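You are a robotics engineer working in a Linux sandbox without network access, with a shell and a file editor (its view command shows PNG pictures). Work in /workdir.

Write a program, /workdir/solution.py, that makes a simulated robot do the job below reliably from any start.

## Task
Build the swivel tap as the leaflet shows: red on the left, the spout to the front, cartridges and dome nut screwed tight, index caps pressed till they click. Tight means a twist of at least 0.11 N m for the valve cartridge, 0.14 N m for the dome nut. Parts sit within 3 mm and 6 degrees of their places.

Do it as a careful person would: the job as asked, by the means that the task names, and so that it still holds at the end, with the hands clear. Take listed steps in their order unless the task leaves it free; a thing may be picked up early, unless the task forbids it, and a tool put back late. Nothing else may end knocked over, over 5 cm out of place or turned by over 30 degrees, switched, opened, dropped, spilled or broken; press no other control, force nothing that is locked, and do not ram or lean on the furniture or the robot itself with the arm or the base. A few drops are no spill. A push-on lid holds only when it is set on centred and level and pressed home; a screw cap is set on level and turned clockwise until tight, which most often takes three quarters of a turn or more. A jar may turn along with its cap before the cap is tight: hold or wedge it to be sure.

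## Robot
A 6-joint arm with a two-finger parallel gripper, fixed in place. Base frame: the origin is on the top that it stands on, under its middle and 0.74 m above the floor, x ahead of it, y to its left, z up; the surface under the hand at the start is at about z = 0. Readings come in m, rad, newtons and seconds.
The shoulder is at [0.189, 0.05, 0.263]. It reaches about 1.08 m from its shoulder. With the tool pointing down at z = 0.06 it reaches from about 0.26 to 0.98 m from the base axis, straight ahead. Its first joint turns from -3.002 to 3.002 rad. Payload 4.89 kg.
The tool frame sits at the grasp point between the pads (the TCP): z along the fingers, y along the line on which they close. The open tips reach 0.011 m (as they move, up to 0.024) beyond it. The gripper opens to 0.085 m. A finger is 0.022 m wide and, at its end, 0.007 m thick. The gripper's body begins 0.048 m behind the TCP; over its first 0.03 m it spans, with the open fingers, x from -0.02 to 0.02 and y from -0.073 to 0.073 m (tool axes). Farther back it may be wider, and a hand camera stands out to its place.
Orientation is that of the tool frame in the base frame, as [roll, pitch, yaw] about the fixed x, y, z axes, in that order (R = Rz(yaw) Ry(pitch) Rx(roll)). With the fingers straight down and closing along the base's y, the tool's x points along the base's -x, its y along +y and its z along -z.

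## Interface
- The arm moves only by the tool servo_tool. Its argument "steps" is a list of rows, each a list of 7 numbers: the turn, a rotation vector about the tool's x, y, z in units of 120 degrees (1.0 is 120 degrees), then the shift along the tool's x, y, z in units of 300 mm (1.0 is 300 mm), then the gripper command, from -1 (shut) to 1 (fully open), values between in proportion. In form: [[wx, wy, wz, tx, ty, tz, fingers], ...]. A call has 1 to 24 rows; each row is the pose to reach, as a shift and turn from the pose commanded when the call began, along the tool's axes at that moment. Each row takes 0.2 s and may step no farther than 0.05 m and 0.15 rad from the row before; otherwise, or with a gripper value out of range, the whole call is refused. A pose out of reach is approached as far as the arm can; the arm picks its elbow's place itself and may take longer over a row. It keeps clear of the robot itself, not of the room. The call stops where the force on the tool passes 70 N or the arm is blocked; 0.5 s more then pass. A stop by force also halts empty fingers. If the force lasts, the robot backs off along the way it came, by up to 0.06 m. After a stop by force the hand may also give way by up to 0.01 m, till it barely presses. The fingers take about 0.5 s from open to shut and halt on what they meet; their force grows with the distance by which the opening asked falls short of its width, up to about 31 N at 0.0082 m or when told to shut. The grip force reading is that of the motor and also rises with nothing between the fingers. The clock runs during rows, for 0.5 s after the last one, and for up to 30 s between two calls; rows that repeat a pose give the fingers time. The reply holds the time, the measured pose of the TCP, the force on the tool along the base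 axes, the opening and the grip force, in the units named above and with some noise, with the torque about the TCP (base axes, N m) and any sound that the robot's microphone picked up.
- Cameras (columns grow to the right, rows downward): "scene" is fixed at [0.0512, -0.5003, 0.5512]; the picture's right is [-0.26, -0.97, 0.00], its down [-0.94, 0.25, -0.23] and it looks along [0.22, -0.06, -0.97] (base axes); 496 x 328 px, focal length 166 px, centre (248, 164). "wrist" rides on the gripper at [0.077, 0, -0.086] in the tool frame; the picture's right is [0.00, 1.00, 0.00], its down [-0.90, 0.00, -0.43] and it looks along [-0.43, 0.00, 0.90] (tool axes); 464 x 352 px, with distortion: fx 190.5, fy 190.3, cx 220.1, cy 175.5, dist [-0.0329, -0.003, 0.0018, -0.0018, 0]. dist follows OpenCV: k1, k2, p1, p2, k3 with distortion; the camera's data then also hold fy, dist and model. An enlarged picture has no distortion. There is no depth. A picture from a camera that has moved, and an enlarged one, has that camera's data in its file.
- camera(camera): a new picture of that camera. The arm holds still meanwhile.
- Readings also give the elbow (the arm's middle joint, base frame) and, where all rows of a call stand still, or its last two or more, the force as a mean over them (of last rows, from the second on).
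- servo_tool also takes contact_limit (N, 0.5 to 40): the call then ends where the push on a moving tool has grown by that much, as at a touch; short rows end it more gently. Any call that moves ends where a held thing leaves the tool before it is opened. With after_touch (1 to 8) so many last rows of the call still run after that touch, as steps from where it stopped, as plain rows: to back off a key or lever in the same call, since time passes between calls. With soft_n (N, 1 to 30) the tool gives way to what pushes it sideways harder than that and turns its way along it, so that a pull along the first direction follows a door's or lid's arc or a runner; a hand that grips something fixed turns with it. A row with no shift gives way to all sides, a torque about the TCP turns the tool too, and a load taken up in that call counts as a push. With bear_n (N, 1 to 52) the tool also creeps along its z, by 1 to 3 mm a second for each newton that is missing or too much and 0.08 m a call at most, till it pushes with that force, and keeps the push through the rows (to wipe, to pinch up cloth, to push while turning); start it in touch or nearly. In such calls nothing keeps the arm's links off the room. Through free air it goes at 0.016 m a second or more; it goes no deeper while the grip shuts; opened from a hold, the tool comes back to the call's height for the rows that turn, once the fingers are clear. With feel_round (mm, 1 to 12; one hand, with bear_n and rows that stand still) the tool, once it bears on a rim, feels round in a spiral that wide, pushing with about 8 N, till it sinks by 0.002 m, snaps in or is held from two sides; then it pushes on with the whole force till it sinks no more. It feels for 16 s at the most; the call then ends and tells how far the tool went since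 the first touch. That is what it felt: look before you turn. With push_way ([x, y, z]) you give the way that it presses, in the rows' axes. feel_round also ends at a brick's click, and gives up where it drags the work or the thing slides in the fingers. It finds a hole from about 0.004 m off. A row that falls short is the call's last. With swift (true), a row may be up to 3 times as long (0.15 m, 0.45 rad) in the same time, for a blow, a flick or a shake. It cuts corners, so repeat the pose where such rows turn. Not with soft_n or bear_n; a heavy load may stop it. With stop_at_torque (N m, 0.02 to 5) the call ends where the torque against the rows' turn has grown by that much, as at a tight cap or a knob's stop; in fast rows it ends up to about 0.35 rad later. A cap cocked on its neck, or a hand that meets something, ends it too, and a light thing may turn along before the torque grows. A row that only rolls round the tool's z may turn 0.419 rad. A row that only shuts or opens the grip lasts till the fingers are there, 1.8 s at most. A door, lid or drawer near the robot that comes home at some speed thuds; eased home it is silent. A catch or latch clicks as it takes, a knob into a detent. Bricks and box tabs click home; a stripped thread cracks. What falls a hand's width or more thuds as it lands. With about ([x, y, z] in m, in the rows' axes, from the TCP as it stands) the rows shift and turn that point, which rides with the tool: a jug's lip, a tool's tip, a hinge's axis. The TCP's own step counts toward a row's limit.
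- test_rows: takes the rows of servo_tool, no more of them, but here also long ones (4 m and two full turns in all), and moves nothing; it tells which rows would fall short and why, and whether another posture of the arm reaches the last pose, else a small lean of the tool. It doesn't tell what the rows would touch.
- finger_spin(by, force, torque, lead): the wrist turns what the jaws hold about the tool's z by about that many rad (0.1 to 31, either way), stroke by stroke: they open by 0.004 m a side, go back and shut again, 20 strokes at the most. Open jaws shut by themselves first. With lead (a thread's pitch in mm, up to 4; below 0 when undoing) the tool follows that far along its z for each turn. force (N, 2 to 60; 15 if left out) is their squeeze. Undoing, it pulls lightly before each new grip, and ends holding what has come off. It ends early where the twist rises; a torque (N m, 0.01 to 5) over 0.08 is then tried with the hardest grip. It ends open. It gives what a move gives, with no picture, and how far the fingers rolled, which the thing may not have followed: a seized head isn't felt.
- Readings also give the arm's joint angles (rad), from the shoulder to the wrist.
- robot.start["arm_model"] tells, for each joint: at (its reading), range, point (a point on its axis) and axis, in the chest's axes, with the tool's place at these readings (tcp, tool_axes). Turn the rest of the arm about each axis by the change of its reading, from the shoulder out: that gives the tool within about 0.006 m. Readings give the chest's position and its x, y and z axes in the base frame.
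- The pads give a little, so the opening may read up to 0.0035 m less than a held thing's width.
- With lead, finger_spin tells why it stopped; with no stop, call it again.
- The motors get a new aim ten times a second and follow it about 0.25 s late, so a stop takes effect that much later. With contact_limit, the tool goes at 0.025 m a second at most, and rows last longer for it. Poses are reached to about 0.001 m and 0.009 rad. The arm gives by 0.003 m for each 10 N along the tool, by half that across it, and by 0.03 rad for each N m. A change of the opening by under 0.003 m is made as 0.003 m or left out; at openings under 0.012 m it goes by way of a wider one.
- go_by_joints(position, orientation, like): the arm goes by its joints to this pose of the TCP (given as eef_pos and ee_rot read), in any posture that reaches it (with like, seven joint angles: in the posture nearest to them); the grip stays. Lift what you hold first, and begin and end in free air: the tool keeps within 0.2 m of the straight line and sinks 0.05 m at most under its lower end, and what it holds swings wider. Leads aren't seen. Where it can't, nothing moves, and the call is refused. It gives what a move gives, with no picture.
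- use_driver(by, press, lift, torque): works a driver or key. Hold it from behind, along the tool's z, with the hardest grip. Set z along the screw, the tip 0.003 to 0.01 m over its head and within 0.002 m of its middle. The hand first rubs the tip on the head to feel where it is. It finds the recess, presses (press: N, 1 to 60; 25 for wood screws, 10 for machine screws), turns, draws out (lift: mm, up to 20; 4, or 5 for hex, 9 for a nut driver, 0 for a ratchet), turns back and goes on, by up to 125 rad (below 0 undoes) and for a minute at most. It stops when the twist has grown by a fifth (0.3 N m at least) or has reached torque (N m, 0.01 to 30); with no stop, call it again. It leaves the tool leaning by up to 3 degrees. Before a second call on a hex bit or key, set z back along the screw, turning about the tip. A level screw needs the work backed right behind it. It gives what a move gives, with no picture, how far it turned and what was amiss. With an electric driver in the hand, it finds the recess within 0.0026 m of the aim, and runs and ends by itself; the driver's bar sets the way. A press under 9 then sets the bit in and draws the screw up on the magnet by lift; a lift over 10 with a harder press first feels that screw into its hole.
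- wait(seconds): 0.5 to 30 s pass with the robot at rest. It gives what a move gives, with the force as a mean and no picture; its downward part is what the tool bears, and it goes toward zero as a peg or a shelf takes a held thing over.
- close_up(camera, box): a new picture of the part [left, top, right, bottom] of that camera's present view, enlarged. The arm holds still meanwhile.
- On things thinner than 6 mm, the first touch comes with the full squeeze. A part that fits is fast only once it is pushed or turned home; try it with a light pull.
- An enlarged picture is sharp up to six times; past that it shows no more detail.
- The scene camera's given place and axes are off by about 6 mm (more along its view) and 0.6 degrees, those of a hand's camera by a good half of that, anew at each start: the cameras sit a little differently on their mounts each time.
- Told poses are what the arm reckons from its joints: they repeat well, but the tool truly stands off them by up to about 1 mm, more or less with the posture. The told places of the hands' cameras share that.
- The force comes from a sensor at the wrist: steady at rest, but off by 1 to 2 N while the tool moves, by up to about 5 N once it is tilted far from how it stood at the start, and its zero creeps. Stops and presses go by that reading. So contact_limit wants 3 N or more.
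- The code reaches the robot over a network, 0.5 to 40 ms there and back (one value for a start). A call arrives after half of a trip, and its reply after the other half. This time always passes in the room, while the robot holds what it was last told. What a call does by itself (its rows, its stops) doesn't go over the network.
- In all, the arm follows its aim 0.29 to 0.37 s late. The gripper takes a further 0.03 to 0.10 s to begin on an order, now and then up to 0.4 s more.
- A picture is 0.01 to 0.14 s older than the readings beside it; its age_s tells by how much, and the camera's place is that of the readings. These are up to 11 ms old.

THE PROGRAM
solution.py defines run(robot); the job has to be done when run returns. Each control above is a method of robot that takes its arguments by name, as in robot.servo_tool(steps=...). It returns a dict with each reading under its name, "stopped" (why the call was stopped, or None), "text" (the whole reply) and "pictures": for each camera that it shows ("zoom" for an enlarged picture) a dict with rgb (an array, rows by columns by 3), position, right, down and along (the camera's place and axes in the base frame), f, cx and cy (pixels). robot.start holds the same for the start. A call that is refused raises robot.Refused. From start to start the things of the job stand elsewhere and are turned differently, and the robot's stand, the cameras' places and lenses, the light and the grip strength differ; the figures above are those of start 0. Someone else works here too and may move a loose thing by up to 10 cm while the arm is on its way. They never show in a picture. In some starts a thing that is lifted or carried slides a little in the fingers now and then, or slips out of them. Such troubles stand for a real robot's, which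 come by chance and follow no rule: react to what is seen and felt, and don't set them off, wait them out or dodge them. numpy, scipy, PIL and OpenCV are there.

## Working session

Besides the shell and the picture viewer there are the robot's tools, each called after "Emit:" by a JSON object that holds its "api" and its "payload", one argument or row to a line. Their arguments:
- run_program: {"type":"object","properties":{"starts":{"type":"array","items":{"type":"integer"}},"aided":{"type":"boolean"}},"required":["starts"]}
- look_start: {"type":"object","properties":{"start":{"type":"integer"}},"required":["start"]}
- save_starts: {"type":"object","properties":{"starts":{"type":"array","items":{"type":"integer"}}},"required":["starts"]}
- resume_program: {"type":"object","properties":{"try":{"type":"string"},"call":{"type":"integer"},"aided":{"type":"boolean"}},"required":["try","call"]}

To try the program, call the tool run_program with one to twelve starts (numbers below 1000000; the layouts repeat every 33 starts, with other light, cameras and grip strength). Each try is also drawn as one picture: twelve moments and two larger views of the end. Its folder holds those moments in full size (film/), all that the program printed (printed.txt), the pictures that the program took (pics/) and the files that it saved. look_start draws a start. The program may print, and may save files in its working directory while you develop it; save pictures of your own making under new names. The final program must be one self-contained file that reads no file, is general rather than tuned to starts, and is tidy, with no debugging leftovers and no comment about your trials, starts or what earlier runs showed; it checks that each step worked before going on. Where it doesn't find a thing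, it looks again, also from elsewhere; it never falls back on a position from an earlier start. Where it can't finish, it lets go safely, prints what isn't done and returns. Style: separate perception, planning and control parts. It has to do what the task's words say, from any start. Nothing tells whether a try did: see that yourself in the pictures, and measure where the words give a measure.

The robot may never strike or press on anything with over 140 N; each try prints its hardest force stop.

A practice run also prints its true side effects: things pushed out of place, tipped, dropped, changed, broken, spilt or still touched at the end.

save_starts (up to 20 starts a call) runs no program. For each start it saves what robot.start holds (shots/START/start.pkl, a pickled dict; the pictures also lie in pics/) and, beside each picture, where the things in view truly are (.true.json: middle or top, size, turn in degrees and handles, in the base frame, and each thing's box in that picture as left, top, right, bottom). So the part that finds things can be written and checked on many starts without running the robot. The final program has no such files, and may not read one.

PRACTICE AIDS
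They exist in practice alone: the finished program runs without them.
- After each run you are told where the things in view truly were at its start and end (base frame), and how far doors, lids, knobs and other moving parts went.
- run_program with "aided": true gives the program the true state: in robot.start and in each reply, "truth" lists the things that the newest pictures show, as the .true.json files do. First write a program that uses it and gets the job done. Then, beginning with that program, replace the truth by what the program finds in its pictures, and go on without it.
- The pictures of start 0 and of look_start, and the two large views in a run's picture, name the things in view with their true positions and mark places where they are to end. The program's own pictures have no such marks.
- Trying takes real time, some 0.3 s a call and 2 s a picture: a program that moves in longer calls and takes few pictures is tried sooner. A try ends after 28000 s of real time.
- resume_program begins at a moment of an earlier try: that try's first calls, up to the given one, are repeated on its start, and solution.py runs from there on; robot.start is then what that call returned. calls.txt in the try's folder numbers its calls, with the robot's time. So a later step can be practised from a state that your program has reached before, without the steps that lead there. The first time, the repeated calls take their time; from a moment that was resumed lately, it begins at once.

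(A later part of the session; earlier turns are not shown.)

```bash
cd /workdir && cat dev/src/24_parts.py
```

```text
# ---- loose parts ---------------------------------------------------------------------

def wood_of(view):
    """The brightness and the two tints of the wooden table in a view."""
    rgb = view.rgb[::4, ::4][view.clear[::4, ::4] > 0]
    red, yellow = tints(rgb)
    wooden = (red > 0.025) & (red < 0.13) & (yellow > 0.035) & (yellow < 0.12)
    if wooden.mean() < 0.05:
        return 135.0, 0.07, 0.07
    return np.median(rgb[wooden].mean(-1)), np.median(red[wooden]), np.median(yellow[wooden])


def looks(rgb, wood):
    """For each look that tells parts apart, how much these colours have it, from 0 to 1."""
    red, yellow = tints(rgb)
    light, warmth = rgb.mean(-1) / wood[0], (red + yellow) / (wood[1] + wood[2])
    found = {colour: likeness(rgb, colour) for colour in COLOURS}
    found['golden'] = ramp(yellow - wood[2], 0.0, 0.06)
    found['grey'] = ramp(warmth, 0.75, 0.45) * ramp(light, 0.3, 0.5) * (1 - found['blue'])
    found['pale'] = ramp(warmth, 0.85, 0.6) * ramp(light, 0.7, 1.0) * (1 - found['blue'])
    found['wooden'] = ramp(warmth, 0.5, 0.7) * ramp(warmth, 1.9, 1.5)
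    found['plain'] = 1 - np.maximum(found['red'], found['blue'])
    found['not grey'], found['not pale'] = 1 - found['grey'], 1 - found['pale']
    return found


def hidden_by_body(view, body, points):
    """Whether the body stands between the camera and these points."""
    eye, local = body.to_local(view.camera.p), body.to_local(points)
    hidden = np.zeros(local.shape[:-1], bool)
    for half, top in ((DECK_HALF, DECK_TOP), (BAR_HALF, 0.1)):
        z = np.maximum(top, local[..., 2:])
        crossing = eye + (local - eye) * (z - eye[2]) / (local[..., 2:] - eye[2])
        hidden |= (np.abs(crossing[..., :2]) < half).all(-1)
    return hidden


def steepness(view, points):
    """A weight that falls as the camera sees these points more from the side."""
    ray = points - view.camera.p
    return (ray[..., 2] ** 2 / (ray ** 2).sum(-1)) ** 2


def match_kinds(view, grid, body, kinds):
    """For each kind and height of rest: how well it matches at each cell, and how well it shows."""
    wood = wood_of(view)

    @lru_cache(maxsize=2)
    def plan_at(z):
        plan = Plan(view, grid, z)
        plan.seen[hidden_by_body(view, body, grid.level(z))] = 0
        return plan, looks(plan.rgb, wood)

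    for kind, rest in sorted(((kind, rest) for kind in kinds for rest in kind.rests),
                             key=lambda pair: pair[0].height + pair[1]):
        cues = []
        for name, inner, outer, height in kind.bands:
            plan, look = plan_at(rest + height)
            cues.append(plan.band(look[name], inner, outer))
        plan, _ = plan_at(rest + kind.rims[0][1])
        if kind.bands[0][0] not in COLOURS:
            cues += [plan.rim(radius) / 0.8 for radius, _ in (2 * kind.rims)[:2]]
        match = np.prod(np.clip(cues, 0.05, 1), 0) ** (2 / len(cues))
        yield kind, rest, match, ramp(plan.band(plan.seen, 0, kind.radius), 0.7, 1.0)


def propose_parts(views, grid, body, kinds):
    """The places on a grid where the views agree that one of these kinds may stand."""
    totals = {}
    for view in views:
        weight = steepness(view, grid.floor).astype(np.float32)
        for kind, rest, match, shown in match_kinds(view, grid, body, kinds):
            totals[kind, rest] = totals.get((kind, rest), 0) + np.array([match, np.ones_like(match)]) * shown * weight
    off_body = (np.abs(body.to_local(grid.floor)[..., :2]) > BOARD_HALF).any(-1)
    proposals = []
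    for (kind, rest), (total, weight) in totals.items():
        score = total / np.maximum(weight, 0.4) * off_body
        for row, column in np.argwhere((score > 0.35) & (score == ndimage.maximum_filter(score, 9))):
            proposals.append(Part(kind, level_frame(grid.floor[row, column]).at_height(rest), score[row, column]))
    return proposals


def best_views(views, points, count=3):
    """The views that show most of these points, the steepest first."""
    showing = [view for view in views if np.isfinite(view.sample(points)).mean() > 0.8]
    return sorted(showing, key=lambda view: -steepness(view, points.mean(0)))[:count]


def confirm(views, part):
    """A proposed part, fitted to its rims and scored by them."""
    kind = part.kind
    frame, fit = fit_rims(best_views(views, part.top + circle(8) * kind.radius), slid(part.frame),
                          (3 * MM, 3 * MM), kind.rims, (1.5 * MM, 0.8 * MM))
    usual = abs(frame.p[2] - kind.rests[0]) < MM
    return Part(kind, frame, fit * np.sqrt(part.score) * (1.0 if usual else 0.8))


def foreign(view):
    """An image of how much a view shows something other than wood."""
    return 1 - looks(view.rgb, wood_of(view))['wooden']


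def find_tube(views, hub, angles=np.radians(np.arange(0, 360, 3))):
    """The spout that has this standing hub, scored by its tube: a bar of metal with wood to both sides."""
    images = [foreign(view) for view in views]

    def posed(angle, dip):
        R = turn(angle * UP) @ turn([0, dip, 0])
        return Pose(point(hub.top - SPOUT.height * R[:, 2], hub.frame.p[2] + SPOUT.radius * np.sin(dip)), R)

    def match(frame):
        line = frame.to_base(TUBE)
        total, weights = 0.0, 0.0
        for view, image in zip(views, images):
            across = unit(np.cross(np.gradient(line, axis=0), line - view.camera.p))
            inside, beside = (view.sample(line + np.multiply.outer(offsets, across) * MM, image).mean(0)
                              for offsets in ((-4.5, 0, 4.5), (-15, -10.5, 10.5, 15)))
            cues = inside * (1 - beside)
            weight = ramp(np.isfinite(cues).mean(), 0.5, 1.0) * steepness(view, frame.p)
            total, weights = total + mean_seen(cues, 0.3) * weight, weights + weight
        return total / max(weights, 0.2)

    dips = (0.0, NOSE_DIP) if hub.frame.p[2] < 5 * MM else (0.0,)
    rough = max(angles, key=lambda angle: match(posed(angle, 0.0)))
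    frame = max((posed(rough + step, dip) for step in np.radians(np.arange(-4, 4.1, 0.5)) for dip in dips), key=match)
    return Part(SPOUT, frame, match(frame))


def overlap(a, b):
    return any(gap(p, q) < 0.8 * (r + s) for p, r, _ in a.posts() for q, s, _ in b.posts())


def find_parts(views, grid, body, wanted):
    """The loose parts in the views, as far as they are in the list of wanted kinds."""
    candidates = [confirm(views, part) for part in propose_parts(views, grid, body, list(dict.fromkeys(wanted)))]
    hubs = sorted((part for part in candidates if part.kind is SPOUT), key=lambda part: -part.score)[:8]
    candidates = [part for part in candidates if part.kind is not SPOUT]
    for hub in hubs:
        spout = find_tube(best_views(views, hub.top[None]), hub)
        candidates.append(Part(SPOUT, spout.frame, np.sqrt(hub.score) * ramp(spout.score, 0.3, 0.6)))
    found, wanted = [], list(wanted)
    for part in sorted(candidates, key=lambda part: -part.score):
        least = 0.6 if part.kind is SPOUT else 0.3
        if part.score > least and part.kind in wanted and not any(overlap(part, other) for other in found):
            found.append(part)
            wanted.remove(part.kind)
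    return found


def find_stand(parts):
    """The frame of the stand, told by the two cartridges in it; None unless both are there."""
    feet = {colour: part.frame.p for part in parts for colour in COLOURS if part.kind is CARTRIDGE[colour]}
    if len(feet) < 2 or abs(gap(*feet.values()) - (STAND_PLACES['red'] - STAND_PLACES['blue'])) > 6 * MM:
        return None
    angle = bearing(feet['red'] - feet['blue'])
    return level_frame(feet['red'] - STAND_PLACES['red'] * heading(angle), angle)


# ---- fallen parts --------------------------------------------------------------------

def own_look(view, kind):
    """An image of how much a view shows what a cartridge or the spout is made of."""
    look = looks(view.rgb, wood_of(view))
    if kind is SPOUT:
        return (1 - look['wooden']) * (1 - look['golden']) * look['plain']
    own, other = COLOURS if kind is CARTRIDGE[COLOURS[0]] else COLOURS[::-1]
    return np.maximum(likeness(view.rgb, 'brass'), look[own]) * (1 - look[other])


def silhouette(pieces, shape):
    """An image of what convex pieces cover; their points are given as (column, row)."""
    image = np.zeros(shape, np.uint8)
    for pixels in np.clip(np.nan_to_num(pieces), -2000, 2000):
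        cv2.fillConvexPoly(image, cv2.convexHull(np.round(16 * pixels).astype(np.int32)), 255, cv2.LINE_AA, 4)
    return image.astype(np.float32) / 255


def fringe(image, width):
    """The band, so many pixels wide, round what an image covers."""
    size = 2 * int(round(width)) + 1
    return cv2.dilate(image, cv2.getStructuringElement(cv2.MORPH_ELLIPSE, (size, size))) - image


def covered(view, part):
    return silhouette(view.project(part.frame.to_base(solids(part.kind))) - 0.5, view.rgb.shape[:2])


def propose_fallen(views, grid, kind, others, attitudes):
    """For each attitude, the turn and place on a grid where the outline of a part matches best."""
    images = [own_look(view, kind) for view in views]
    for view, image in zip(views, images):
        for other in others:
            image *= 1 - covered(view, other)
    local = solids(kind) - solids(kind).mean((0, 1))
    half = int(np.linalg.norm(local, axis=-1).max() / grid.cell) + 8
    proposals = []
    for attitude, floor in product(attitudes, (0.0, STAND_TOP)):
        places = grid.level(floor - (local @ attitude[2]).min())
        shown = np.array([view.sample(places, image) for view, image in zip(views, images)])
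        weights = np.array([steepness(view, places) ** 4 for view in views]) * np.isfinite(shown)
        plan = (np.nan_to_num(shown) * weights).sum(0) / np.maximum(weights.sum(0), 1e-6)
        best = Part(kind, grid.frame, 0.0)
        for angle in np.radians(np.arange(0, 360, 6)):
            R = turn(angle * UP) @ attitude
            inside = silhouette((local @ R.T @ grid.frame.R)[..., :2] / grid.cell + half, (2 * half + 1,) * 2)
            beside = fringe(inside, 6 * MM / grid.cell)
            match = correlate(plan, inside / inside.sum()) * (1 - correlate(plan, beside / beside.sum())) ** 2
            if match.max() > best.score:
                middle = places.reshape(-1, 3)[match.argmax()]
                best = Part(kind, Pose(middle - R @ solids(kind).mean((0, 1)), R), match.max())
        proposals.append(best)
    return proposals


def fit_outline(views, part, others):
    """A part, shifted and turned till its outline fits in views from several sides."""
    images, known = [], []
    for view in views:
        known.append(view.clear * np.prod([1 - covered(view, other) for other in others], 0))
        images.append(own_look(view, part.kind) * known[-1])
    gains = [image - 0.4 * weight for image, weight in zip(images, known)]
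    pivot, reach = part.middle, np.linalg.norm(part.surface() - part.middle, axis=1).max()

    def moved(x):
        R = turn(x[3:] * MM / (0.5 * reach))
        return Part(part.kind, Pose(pivot + x[:3] * MM + R @ (part.frame.p - pivot), R @ part.frame.R))

    def loss(x):
        return -sum(np.vdot(covered(view, moved(x)), gain) for view, gain in zip(views, gains))

    x = np.zeros(6)
    for step in (6.0, 2.0):
        x = minimize(loss, x, method='Nelder-Mead', options=dict(
            initial_simplex=np.vstack([x, x + step * np.eye(6)]), xatol=0.3, fatol=np.inf, maxfev=300)).x
    fitted, scores = moved(x), []
    for view, image, weight in zip(views, images, known):
        inside = covered(view, fitted)
        beside = fringe(inside, 5 * MM * view.focal[0] / np.linalg.norm(pivot - view.camera.p))
        share_inside, share_beside = (np.vdot(mask, image) / (np.vdot(mask, weight) + 1) for mask in (inside, beside))
        scores.append(share_inside * (1 - share_beside) ** 2)
    return Part(part.kind, fitted.frame, np.mean(scores))


# ---- the table -----------------------------------------------------------------------

class Ground:
    """Where the table is bare, and the large things that rise from it.

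    Pale ones (the leaflet) and dark ones (the robot's own plate) are taken to rise steeply from
    their outlines.
    """

    SLOPE, PALE_TOP, DARK_TOP = 3.0, 0.28, 0.1

    def __init__(self, views, body):
        self.grid = Grid(body, (0.75, 0.55), 5 * MM)
        wooden, light = [], []
        for view in views:
            rgb, wood = view.sample(self.grid.floor), wood_of(view)
            wooden.append(np.where(np.isfinite(rgb[..., 0]), looks(np.nan_to_num(rgb), wood)['wooden'], -1))
            light.append(np.nan_to_num(rgb.mean(-1)) / wood[0])
        wooden, pale = np.max(wooden, 0), np.max(light, 0) > 0.6
        at_body = (np.abs(body.to_local(self.grid.floor)[..., :2]) < np.add(BOARD_HALF, 0.02)).all(-1)
        other = (wooden >= 0) & (wooden < 0.5) & ~at_body
        self.to_edge = self._outside(self._large(wooden < 0.5) & ~at_body)
        self.rises = [(self._outside(self._large(other & pale)), self.PALE_TOP),
                      (self._outside(self._large(other & ~pale)), self.DARK_TOP)]

    @staticmethod
    def _large(cells):
        cells = cv2.morphologyEx(cells.astype(np.uint8), cv2.MORPH_CLOSE, np.ones((3, 3), np.uint8))
        return cv2.morphologyEx(cells, cv2.MORPH_OPEN, np.ones((13, 13), np.uint8)) > 0

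    def _outside(self, cells):
        """For each cell, how far it lies outside these cells; below zero within them."""
        if not cells.any():
            return np.ones(cells.shape)
        return (ndimage.distance_transform_edt(~cells) - ndimage.distance_transform_edt(cells)) * self.grid.cell

    def _read(self, image, points):
        return ndimage.map_coordinates(image, self.grid.index(points), order=1, mode='nearest')

    def room(self, points):
        """How far points lie inside the open table."""
        return self._read(self.to_edge, points)

    def clearance(self, points, headroom):
        """The least level distance from the points to the things that rise higher."""
        z = points[:, 2] - headroom
        return min(np.where(z < top, self._read(outside, points) + z / self.SLOPE, 1.0).min()
                   for outside, top in self.rises)
```

```bash
cd /workdir && cat dev/src/30_plan.py dev/src/32_choose.py
```

```text
# ======================================================================================
# Planning
# ======================================================================================

def tool_axes(yaw, tilt=0.0):
    """Fingers down with the camera's side towards yaw; a tilt swings the fingers to that side."""
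    return turn(yaw * UP) @ np.diag([1.0, -1.0, -1.0]) @ turn([0.0, tilt, 0.0])


class Kinematics:
    """What the arm can reach with its elbow up, and paths that keep the wrist off its stop."""

    SPIN_LIMIT = 2.9
    ELBOW_BACK = 0.14    # how far the elbow may lean behind the shoulder, where a wall may stand

    def __init__(self, start):
        model = start['arm_model']
        points = np.array(model['point']) + start['chest position']
        across = np.array(model['axis'][1])

        def length(a, b):
            return np.linalg.norm(np.cross(points[b] - points[a], across))

        self.shoulder = point(points[0], points[1][2])
        self.upper_arm, self.forearm = length(1, 3), length(3, 4)
        self.wrist_link = abs((points[6] - points[5]) @ model['axis'][5])
        self.side_offset = (points[5] - points[0]) @ across
        self.hand_length = np.linalg.norm(np.cross(np.array(model['tcp']) - model['point'][5], model['axis'][5]))

    def _wrist(self, p, along):
        """Where the forearm ends, from the shoulder, and the way from there to the hand."""
        wrist = p - self.hand_length * along - self.shoulder
        radius = max(np.hypot(wrist[0], wrist[1]), self.side_offset)
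        swing = bearing(wrist) - np.arcsin(self.side_offset / radius)
        across = heading(swing + np.pi / 2)
        outward = unit(np.cross(along, across))
        end = wrist - self.wrist_link * outward
        return np.array([end @ heading(swing), end[2]]), outward

    def spin(self, pose):
        """The angle of the last joint."""
        _, outward = self._wrist(pose.p, pose.R[:, 2])
        return np.arctan2(outward @ pose.R[:, 1], -outward @ pose.R[:, 0])

    def with_spin(self, p, along, spin):
        _, outward = self._wrist(p, along)
        x = turn(spin * along) @ -outward
        return Pose(p, np.stack([x, np.cross(along, x), along], 1))

    def slack(self, pose):
        """How far inside the arm's reach a pose lies; below zero when it is out of reach."""
        end, _ = self._wrist(pose.p, pose.R[:, 2])
        if abs(self.spin(pose)) > self.SPIN_LIMIT:
            return -1.0
        span = np.linalg.norm(end)
        cosine = (self.upper_arm ** 2 + span ** 2 - self.forearm ** 2) / (2 * self.upper_arm * span)
        elbow = self.upper_arm * np.cos(bearing(end) + np.arccos(np.clip(cosine, -1, 1)))
        return min(self.upper_arm + self.forearm - 0.008 - span, end[0] - 0.135, elbow + self.ELBOW_BACK)

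    def raised(self, pose, height):
        """The pose straight above this one that comes nearest to a height within the arm's reach."""
        higher = (pose.at_height(z) for z in np.arange(height, pose.p[2], -0.01))
        return next((other for other in higher if self.slack(other) > 0.004), pose)

    def path(self, start, goal, count=40):
        """Poses along the straight way, bent outward where that would pass close to the shoulder."""
        spins = self.spin(start), self.spin(goal)
        nearest = min(gap(start.p, self.shoulder), gap(goal.p, self.shoulder), 0.38)
        poses = []
        for s in np.linspace(0, 1, count):
            p = start.p + s * (goal.p - start.p)
            out = point(p - self.shoulder, 0)
            p = p + unit(out) * max(0.0, nearest - np.linalg.norm(out))
            along = unit((1 - s) * start.R[:, 2] + s * goal.R[:, 2])
            poses.append(self.with_spin(p, along, (1 - s) * spins[0] + s * spins[1]))
        return poses


def hand_blocks(opening):
    """The fingers and the palm as blocks of eight corners, in the tool frame."""
    pad, tip = opening / 2, tip_reach(opening)
    knuckle = 0.064 + 0.11 * opening

    def block(half_x, *outline):
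        return np.array([(x, y, z) for x in (-half_x, half_x) for y, z in outline])

    finger = [
        block(0.011, (pad, tip), (pad + 0.007, tip), (pad, tip - 0.04), (pad + 0.007, tip - 0.04)),
        block(0.009, (pad + 0.007, tip - 0.006), (pad + 0.0135, tip - 0.006),
              (pad + 0.007, tip - 0.04), (pad + 0.0135, tip - 0.04)),
        block(0.019, (pad, tip - 0.038), (pad + 0.016, tip - 0.038), (0.004, -0.075), (0.022, -0.075)),
        block(0.014, (pad + 0.014, tip - 0.039), (pad + 0.033, tip - 0.039), (0.035, -0.085), (knuckle, -0.085)),
    ]
    palm = block(0.02, (-0.018, -0.048), (0.018, -0.048), (-0.04, -0.085), (0.04, -0.085))
    return finger + [corners * (1, -1, 1) for corners in finger] + [palm]


@lru_cache
def hand_points(opening):
    """Points spread over the hand, its camera and the wrist, in the tool frame."""
    def box(xs, ys, zs):
        return np.array([(x, y, z) for x in xs for z in zs for y in ys])

    blocks = hand_blocks(opening) + [box((0.058, 0.102), (-0.017, 0.017), (-0.076, -0.118)),
                                     box((-0.058, -0.03), (-0.019, 0.019), (-0.082, -0.13))]
    points = []
    for corners in blocks:
        cube = corners.reshape(2, 2, 2, 3)
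        for axis in range(3):
            span = np.linalg.norm(np.diff(cube, axis=axis), axis=-1).max()
            shares = np.linspace(0, 1, int(span / (0.012 if axis == 1 else 0.009)) + 2)
            cube = np.moveaxis(np.tensordot(np.stack([1 - shares, shares], 1), cube, (1, axis)), 0, axis)
        points.append(cube.reshape(-1, 3))
    points += [circle(16) * 0.04 - z * UP for z in np.arange(0.088, 0.3, 0.03)]
    return np.concatenate(points)


class Obstacles:
    """Upright posts (place, radius, top) and blocks (frame, half sizes, top) on the ground."""

    def __init__(self, posts, blocks, ground):
        self.places, self.radii, self.tops = (np.array(column) for column in zip(*posts))
        self.blocks, self.ground = blocks, ground

    def clearance(self, points, headroom=1.5 * MM):
        """The least level distance from the points to what they don't pass over with this headroom."""
        least = 0.1 if self.ground is None else min(0.1, self.ground.clearance(points, headroom))
        low = points[points[:, 2] - headroom < self.tops.max()]
        if len(low) == 0:
            return least
        near = np.linalg.norm(self.places[:, :2] - low[:, :2].mean(0), axis=1) < 0.25
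        beside = np.linalg.norm(low[:, None, :2] - self.places[near, :2], axis=-1) - self.radii[near]
        least = beside[low[:, 2:] - headroom < self.tops[near]].min(initial=least)
        for frame, half, top in self.blocks:
            over = np.abs(frame.to_local(low[low[:, 2] - headroom < top])[:, :2]) - half
            least = (np.linalg.norm(np.maximum(over, 0), axis=1) + np.minimum(over.max(1), 0)).min(initial=least)
        return least


class Bench:
    """What is known of the work: the body, the stand, the loose parts and what is built."""

    def __init__(self, body):
        self.body, self.stand, self.ground = body, None, None
        self.loose, self.built = [], []

    def seated(self, kind, station):
        """A part as it is when it is home, with its x axis to the front."""
        return Part(kind, self.body.carry(Pose(point((STATION[station], 0), kind.seat), turn(-np.pi / 2 * UP))))

    def finished(self):
        return [self.seated(*step) for step in STEPS]

    def on_axis(self, place):
        """The fittings and built parts that stand at a place, as (radius, top)."""
        return [(radius, top) for foot, radius, top in self._posts(self.built) if gap(foot, place) < 6 * MM]

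    def _posts(self, parts):
        return ([post for part in parts for post in part.posts()]
                + [(self.body.to_base([STATION[name], 0, 0]), *size) for name, size in FITTINGS.items()])

    def obstacles(self, parts=None, apart_from=None):
        """The body, the stand and the parts (all, unless some are given).

        With apart_from, a part, that part is left out, and so is all that stands on its axis.
        """
        parts = self.loose + self.built if parts is None else parts
        posts = self._posts(part for part in parts if part is not apart_from)
        blocks = [(self.body, BOARD_HALF, BOARD_TOP), (self.body, DECK_HALF, DECK_TOP), (self.body, BAR_HALF, BAR_TOP)]
        if self.stand is not None:
            posts.append((self.stand.to_base([STAND_PLACES['peg'], 0, 0]), PEG_RADIUS, PEG_TOP))
            blocks.append((self.stand, STAND_HALF, STAND_TOP))
        if apart_from is not None:
            posts = [post for post in posts if gap(post[0], apart_from.frame.p) > 6 * MM]
        return Obstacles(posts, blocks, self.ground)


class Grip(NamedTuple):
    """A way to hold a part."""
    hold: Pose        # the tool's pose in the part's frame
    width: float
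    opening: float    # of the fingers as they come and go
    use: str          # 'fit' it to the tap, 'stand' it on the table first, or only 'shift' it as it lies


USES = ('fit', 'stand', 'shift')


class Option(NamedTuple):
    """A pose to travel to, and what is planned from there."""
    cost: float
    above: Pose
    target: Pose = None
    grip: Grip = None
    sequel: 'Option' = None    # what has to be within reach afterwards


def hold_at(width, tips, yaw, tilt, aside=0.0):
    """The tool's pose round an upright axis, with the lowest corner of the fingertips at `tips`.

    With `aside`, the axis runs that far from the middle of the pads.
    """
    R = tool_axes(yaw, tilt)
    crossing = aside - np.sign(tilt) * np.interp(abs(tilt), np.radians([0, 20, 45]), [0, 7.5 * MM, 10 * MM])
    height = tips + (11 * MM - abs(crossing)) * abs(np.sin(tilt))
    return Pose(height * UP - R @ (crossing, 0, tip_reach(width)), R)


class Planner:
    """Ranks viewpoints, grips, ways to fit or set down a part, and routes between them."""

    YAWS = np.radians(np.arange(0, 360, 15))
    TILTS = np.radians([10, 20, 30, 45, 55, -10, -20, -30, -45, -55])
    LINE_OF_SIGHT = unit(np.array([-0.14, 0.0, 1.0]))    # the middle of what the fingers leave free
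    OVER_LOOSE, OVER_TAP = 0.095, 0.152                  # heights that clear any loose part, and the tap

    def __init__(self, kinematics, bench):
        self.kinematics, self.bench = kinematics, bench

    def _strain(self, now, *poses):
        """A cost for poses at the edge of the reach or far from the present one; None beyond it."""
        slack = min(self.kinematics.slack(pose) for pose in poses)
        if slack < 4 * MM:
            return None
        spin = self.kinematics.spin(poses[0])
        return (0.5 * ramp(slack, 0.04, 0.0) + 0.3 * ramp(abs(spin), 2.3, 2.9)
                + 0.03 * abs(spin - self.kinematics.spin(now)))

    @staticmethod
    def _ranked(options):
        return sorted(options, key=lambda option: option.cost)

    @staticmethod
    def _lifted(pose, points, height):
        """The pose straight above this one at which the lowest of these points has that height."""
        return pose.shifted((height - pose.to_base(points)[:, 2].min()) * UP)

    def viewpoints(self, now, place, distance):
        """Poses that show a place from about straight above."""
        options = []
        for tilt, yaw in product(np.radians([8, 0, 18, -10, 28, -20, 40, -32]), self.YAWS):
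            R = tool_axes(yaw, tilt)
            pose = Pose(place - R @ (CAMERA_MOUNT.p + distance * self.LINE_OF_SIGHT), R)
            strain = self._strain(now, pose)
            if strain is not None:
                options.append(Option(strain + 2 * abs(tilt - np.radians(8)) + 0.4 * gap(pose.p, now.p), pose))
        return self._ranked(options)

    def _holds(self, part):
        """The ways to hold a part, as (hold, width, use, cost)."""
        kind = part.kind
        yaws = (-np.pi / 2, np.pi / 2) if kind is SPOUT or part.lies else self.YAWS
        for tilt, yaw in product((0.0, *self.TILTS), yaws):
            hold = hold_at(kind.width, kind.tips, yaw, tilt)
            if tilt == 0 and (kind is not SPOUT or self._can_fit_spout(hold)):
                yield hold, kind.width, 'fit', 0.0
            else:
                yield hold, kind.width, 'stand', 1.5 + 2 * abs(tilt) + 0.2 * (tilt < 0)
        if kind is not SPOUT and not part.lies and self._crowded(part):
            for aside, yaw in product((5.5 * MM, -5.5 * MM), np.radians(np.arange(0, 360, 5))):
                yield hold_at(kind.width, kind.tips, yaw, 0.0, aside), kind.width, 'stand', 1.2
        if kind is SPOUT and part.lies:
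            before, place, after = part.frame.to_base(TUBE[2:5])
            site = part.frame.inverse().carry(level_frame(place, bearing(after - before)))
            for tilt, yaw in product((0.0, *self.TILTS), (0.0, np.pi)):
                hold = site.carry(hold_at(2 * TUBE_RADIUS, 2 * MM, yaw, tilt))
                yield hold, 2 * TUBE_RADIUS, 'shift', 6 + 2 * abs(tilt)

    def _crowded(self, part):
        """Whether a part stands so close to something that only the edge of the pads may get at it."""
        return self.bench.obstacles(apart_from=part).clearance(part.frame.p[None]) < part.kind.radius + 0.015

    def _can_fit_spout(self, hold):
        return self.kinematics.slack(self.bench.seated(SPOUT, 'middle').frame.carry(hold)) > 0.01

    def _free_grips(self, now, part, obstacles, uses):
        """The grips for these uses that are in reach and leave the hand clear."""
        for hold, width, use, cost in self._holds(part):
            pose = part.frame.carry(hold)
            if use not in uses or pose.R[2, 2] > -0.55 or abs(pose.R[2, 1]) > 0.25:
                continue
            above = self._lifted(pose, hand_points(width), self.OVER_LOOSE)
            above = above.at_height(max(above.p[2], pose.p[2] + part.kind.height - part.kind.tips + 0.015))
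            strain = self._strain(now, pose, above)
            if strain is None or pose.to_base(hand_points(width))[:, 2].min() < 0.5 * MM:
                continue
            for spare, extra_cost in ((14 * MM, 0.0), (7 * MM, 0.5)):
                clearance = obstacles.clearance(pose.to_base(hand_points(width + spare)))
                if clearance > 2 * MM:
                    sight = np.linspace(part.top, above.to_base(CAMERA_MOUNT.p), 20)
                    cost += 0.8 * ramp(clearance, 15 * MM, 0.0) + 0.4 * (obstacles.clearance(sight) < part.kind.radius)
                    yield Option(cost + strain + extra_cost, above, pose, Grip(hold, width, width + spare, use))
                    break

    def grips(self, now, part):
        return self._ranked(self._free_grips(now, part, self.bench.obstacles(apart_from=part), USES))

    def _ease(self, now, part, others):
        """How well a part can be gripped among these others: 3 for fitting it and with room to spare,
        2 with room to spare, 1 barely, 0 not at all."""
        ease = 0
        for option in self._free_grips(now, part, self.bench.obstacles(others), USES):
            roomy = option.grip.opening > option.grip.width + 0.01
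            ease = max(ease, 1 + roomy + (roomy and option.grip.use == 'fit'))
            if ease == 3:
                break
        return ease

    def hemmed_in(self, now, coming):
        """The loose parts that get harder to grip once another part is on the tap."""
        def suffers(part):
            after = self._ease(now, part, self.bench.built + [coming])
            return after < 3 and after < self._ease(now, part, self.bench.built)

        return [part for part in self.bench.loose
                if part.kind is not coming.kind and gap(part.frame.p, coming.frame.p) < 0.25 and suffers(part)]

    def crowding(self, now, part):
        """A neighbour that has to be moved away before a part can be gripped, if there is one."""
        others = sorted((other for other in self.bench.loose if other is not part),
                        key=lambda other: min(gap(place, part.frame.p) for place, _, _ in other.posts()))
        for count in range(4):
            if self._ease(now, part, others[count:] + self.bench.built):
                return next((other for other in others[:count] if self.grips(now, other)), None)
        return None

    def fittings(self, now, seated, grip):
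        """The ways to bring a held part over its station."""
        obstacles = self.bench.obstacles(apart_from=seated)
        options = []
        for yaw in (0.0,) if seated.kind is SPOUT else self.YAWS:
            frame = Pose(seated.frame.p, turn(yaw * UP) @ seated.frame.R)
            pose, above = frame.carry(grip.hold), frame.at_height(self.OVER_TAP).carry(grip.hold)
            strain = self._strain(now, pose, above)
            clearance = obstacles.clearance(pose.to_base(hand_points(grip.width + 10 * MM)))
            if strain is not None and clearance > 0:
                options.append(Option(strain + 0.2 * abs(self.kinematics.spin(pose))
                                      + ramp(clearance, 15 * MM, 0.0), above, pose))
        return self._ranked(options)

    def straddles(self, now, spout):
        """The ways to bring the fingers down to both sides of the spout's tube."""
        options = []
        for yaw in (0.0, np.pi):
            hold = hold_at(2 * TUBE_RADIUS, TUBE[6, 2] - TUBE_RADIUS, yaw, 0.0).shifted(point(TUBE[6], 0))
            pose = spout.frame.carry(hold)
            above = pose.shifted(0.055 * UP)
            strain = self._strain(now, pose, above)
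            if strain is not None:
                options.append(Option(strain, above, pose, Grip(hold, 2 * TUBE_RADIUS + 2 * MM, 0.04, 'shift')))
        return self._ranked(options)

    def set_downs(self, now, part, grip):
        """The ways to set a held part down where it can be gripped better, the nearest first."""
        kind, bench = part.kind, self.bench
        if grip.use == 'shift':
            resting, next_use = part.frame, 'stand'
        else:
            dip = NOSE_DIP if kind is SPOUT else 0.0
            resting, next_use = Pose(kind.radius * np.sin(dip) * UP, turn([0, dip, 0])), 'fit'
        obstacles = bench.obstacles([other for other in bench.loose if other is not part] + bench.finished())
        spots = Grid(bench.body, (0.4, 0.26), 0.025).floor.reshape(-1, 3)
        spots = [spot for spot in spots[bench.ground.room(spots) > 0.1]
                 if gap(spot, part.frame.p) > 0.04
                 and self.kinematics.slack(self.kinematics.with_spin(point(spot, 0.1), -UP, 0.0)) > 0.09
                 and obstacles.clearance(spot + circle(12) * kind.radius) > 0.045]
        for spot in sorted(spots, key=lambda spot: gap(spot, now.p)):
            options = []
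            for yaw in self.YAWS[::2]:
                placed = Part(kind, Pose(point(spot, resting.p[2]), turn(yaw * UP) @ resting.R))
                pose = placed.frame.carry(grip.hold)
                outline = np.concatenate([placed.surface(), pose.to_base(hand_points(grip.opening))])
                above = pose.shifted(self.OVER_LOOSE * UP)
                strain = self._strain(now, pose, above)
                if (strain is None or outline[:, 2].min() < -3 * MM or obstacles.clearance(outline) < 0.015
                        or bench.ground.room(placed.surface()).min() < 0.03):
                    continue
                sequel = next(self._free_grips(now, placed, obstacles, (next_use,)), None)
                if sequel is not None:
                    options.append(Option(strain, above, pose, sequel=sequel))
            yield from self._ranked(options)[:2]

    def routes(self, start, goal, points):
        """Lists of poses that take these points of the tool to a goal, over all that is in the way."""
        obstacles = self.bench.obstacles()
        floor = min(self.OVER_LOOSE, *(pose.to_base(points)[:, 2].min() for pose in (start, goal))) - 5 * MM

        def clear(a, b):
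            for pose in self.kinematics.path(a, b, 16):
                swept = pose.to_base(points)
                if swept[:, 2].min() < floor or obstacles.clearance(swept, 0.012) < 0.012:
                    return False
            return True

        for by_the_tap in (False, True):
            for height in (0.0, 0.17, 0.2, 0.23, 0.27, 0.32, 0.37):
                legs = [self.kinematics.raised(pose, height) for pose in (start, goal)]
                if by_the_tap:
                    spin = np.mean([self.kinematics.spin(pose) for pose in legs])
                    legs.insert(1, self.over_tap(max(height, 0.25), spin))
                if all(clear(a, b) for a, b in zip(legs, legs[1:])):
                    yield legs + [goal]
                    break

    def over_tap(self, height, spin=0.0):
        return self.kinematics.with_spin(point(self.bench.body.p, height), -UP, spin)
```

```bash
cd /workdir && cat dev/src/40_control.py
```

```text
# ======================================================================================
# Control
# ======================================================================================

class Trouble(Exception):
    """A step did not go as planned."""


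class Arm:
    """Moves the tool by poses in the base frame, and keeps track of the pose last commanded."""

    ROW_SHIFT, ROW_TURN, MAX_ROWS = 0.045, 0.115, 24

    def __init__(self, robot):
        self.robot = robot
        self.kinematics = Kinematics(robot.start)
        self.clicks = 0
        self._read(robot.start)
        self.aim = self.pose
        self.asked_opening = min(self.opening, FULL_OPENING)

    def _read(self, reply):
        self.clicks += any(line.startswith('heard') and ('snap' in line or 'click' in line)
                           for line in reply.get('text', '').splitlines())
        self.pose = Pose(np.array(reply['eef_pos']), Rotation.from_euler('xyz', reply['ee_rot']).as_matrix())
        self.opening = reply['opening']
        return reply.get('stopped')

    def _rows(self, poses):
        """The poses as rows; a turn goes on past half a circle the way it began."""
        rows, before = [], np.zeros(3)
        for pose in poses:
            rotation = turn_between(self.aim.R, pose.R)
            other_way = rotation * (1 - 2 * np.pi / max(np.linalg.norm(rotation), 1e-9))
            if rotation.any() and np.linalg.norm(other_way - before) < np.linalg.norm(rotation - before):
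                rotation = other_way
            before = rotation
            rows.append([*rotation / np.radians(120), *self.aim.to_local(pose.p) / 0.3,
                         2 * self.asked_opening / FULL_OPENING - 1])
        return rows

    def _servo(self, poses, **options):
        """Goes through the poses, one row each; gives the reason of a stop, if there is one."""
        for first in range(0, len(poses), self.MAX_ROWS):
            batch = poses[first:first + self.MAX_ROWS]
            stopped = self._read(self.robot.servo_tool(steps=self._rows(batch), **options))
            if stopped:
                return stopped
            self.aim = batch[-1]
        return None

    def _paced(self, path, pace):
        """Rows along a path that start and end gently."""
        steps = [max(np.linalg.norm(b.p - a.p) / self.ROW_SHIFT,
                     np.linalg.norm(turn_between(a.R, b.R)) / self.ROW_TURN) for a, b in zip(path, path[1:])]
        progress = np.concatenate([[0], np.cumsum(steps)]) / pace
        count = int(np.ceil(progress[-1] + 2 * min(1.0, progress[-1])))
        speeds = np.minimum(1.0, (np.minimum(np.arange(count), np.arange(count)[::-1]) + 1) / 3)
        rows = []
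        for reached in np.cumsum(speeds) / max(speeds.sum(), 1e-9) * progress[-1]:
            position = np.interp(reached, progress, np.arange(len(path)))
            k = min(int(position), len(path) - 2)
            rows.append(between(path[k], path[k + 1], position - k))
        return rows

    def travel(self, *goals, pace=1.0):
        """Moves through free air, from goal to goal."""
        rows, start = [], self.aim
        for goal in goals:
            rows += self._paced(self.kinematics.path(start, goal), pace)
            start = goal
        stopped = self._servo(rows + [start])
        if stopped or np.linalg.norm(self.pose.p - start.p) > 0.01:
            self.aim = self.pose
            raise Trouble(f'a free move ended early: {stopped}')
        self.aim = between(self.aim, self.pose, 0.6)

    def can_reach(self, *goals):
        """Whether the robot itself finds the way through these goals free."""
        poses, start = [], self.aim
        for goal in goals:
            poses += self.kinematics.path(start, goal, self.MAX_ROWS // len(goals) + 1)[1:]
            start = goal
        if min(map(self.kinematics.slack, poses)) < min(self.kinematics.slack(self.aim), 0) - 0.03:
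            return False
        try:
            verdict = self.robot.test_rows(steps=self._rows(poses))
        except self.robot.Refused:
            return True
        return 'row' not in str(verdict.get('would fall short', ''))

    def settle_at(self, p, tolerance=0.35 * MM):
        """Nudges the tool until it reads this position; the joints move in small steps."""
        for _ in range(4):
            miss = p - self.pose.p
            if gap(p, self.pose.p) < tolerance and abs(miss[2]) < 1.0 * MM:
                return
            stopped = self._servo([self.aim.shifted(0.8 * miss)] * 2)
            if stopped:
                self.aim = self.pose
                raise Trouble(f'a small move ended early: {stopped}')

    def probe(self, shift, limit, step):
        """Moves straight on until the push has grown by `limit`; tells whether it has."""
        start, count = self.aim, int(np.ceil(np.linalg.norm(shift) / step))
        poses = [start.shifted(shift * (k + 1) / count) for k in range(count)]
        stopped = self._servo(poses, contact_limit=limit)
        if stopped:
            way = unit(shift)
            self.aim = start.shifted(way * ((self.pose.p - start.p) @ way))
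            if 'changed by as much as was asked' not in stopped:
                self.aim = self.pose
                raise Trouble(f'a guarded move ended early: {stopped}')
        return bool(stopped)

    def bear(self, force, **options):
        """Pushes along the tool with this force for a moment."""
        self._servo([self.aim] * 3, bear_n=force, **options)
        self.aim = self.pose

    def screw(self, pitch, twist):
        """Turns what is between the jaws clockwise for a while; tells whether it has got tight."""
        stopped = self._read(self.robot.finger_spin(by=14.0, force=20, torque=twist, lead=pitch))
        self.aim, self.asked_opening = self.pose, self.opening
        if self.opening < 0.01:
            raise Trouble('it got lost while it was turned')
        return 'rose to the torque' in (stopped or '')

    def jump(self, goal):
        """Goes by the joints, where no straight way is free; tells whether it found a way."""
        try:
            self._read(self.robot.go_by_joints(position=goal.p.tolist(), like=list(self.robot.start['joint angles']),
                                               orientation=Rotation.from_matrix(goal.R).as_euler('xyz').tolist()))
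        except self.robot.Refused:
            return False
        self.aim = self.pose
        return True

    def set_opening(self, opening):
        self.asked_opening = float(np.clip(opening, 0.0, FULL_OPENING))
        self._servo([self.aim])


def between(a, b, share):
    return Pose(a.p + share * (b.p - a.p), a.R @ turn(share * turn_between(a.R, b.R)))


class Camera:
    """Takes pictures, most of them with the wrist camera."""

    def __init__(self, robot, arm):
        self.robot, self.arm = robot, arm
        self.lens = robot.start['pictures']['wrist']
        self.mount = CAMERA_MOUNT

    def scene(self):
        return View(self.robot.camera(camera='scene')['pictures']['scene'])

    def whole(self):
        return View(self.robot.camera(camera='wrist')['pictures']['wrist'], self.mount, hand_blocks(self.arm.opening))

    def close(self, place, radius, in_hand=False):
        """A view of the ball with this radius round a place, as far as the camera can see it."""
        tool = self.arm.pose
        local = Pose(tool.to_base(self.mount.p), tool.R @ self.mount.R).to_local(place)
        size = np.array(self.lens['rgb'].shape[1::-1])
        middle = local[:2] / local[2] * self.lens['f'] + (self.lens['cx'], self.lens['cy'])
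        half = size * np.clip(self.lens['f'] * radius * np.linalg.norm(local) / local[2] ** 2 / size[1], 1 / 12, 0.5)
        middle = np.clip(middle, half, size - half)
        box = [int(round(value)) for value in (*(middle - half), *(middle + half))]
        picture = self.robot.close_up(camera='wrist', box=box)['pictures']['zoom']
        return View(picture, self.mount, None if in_hand else hand_blocks(self.arm.opening))
```

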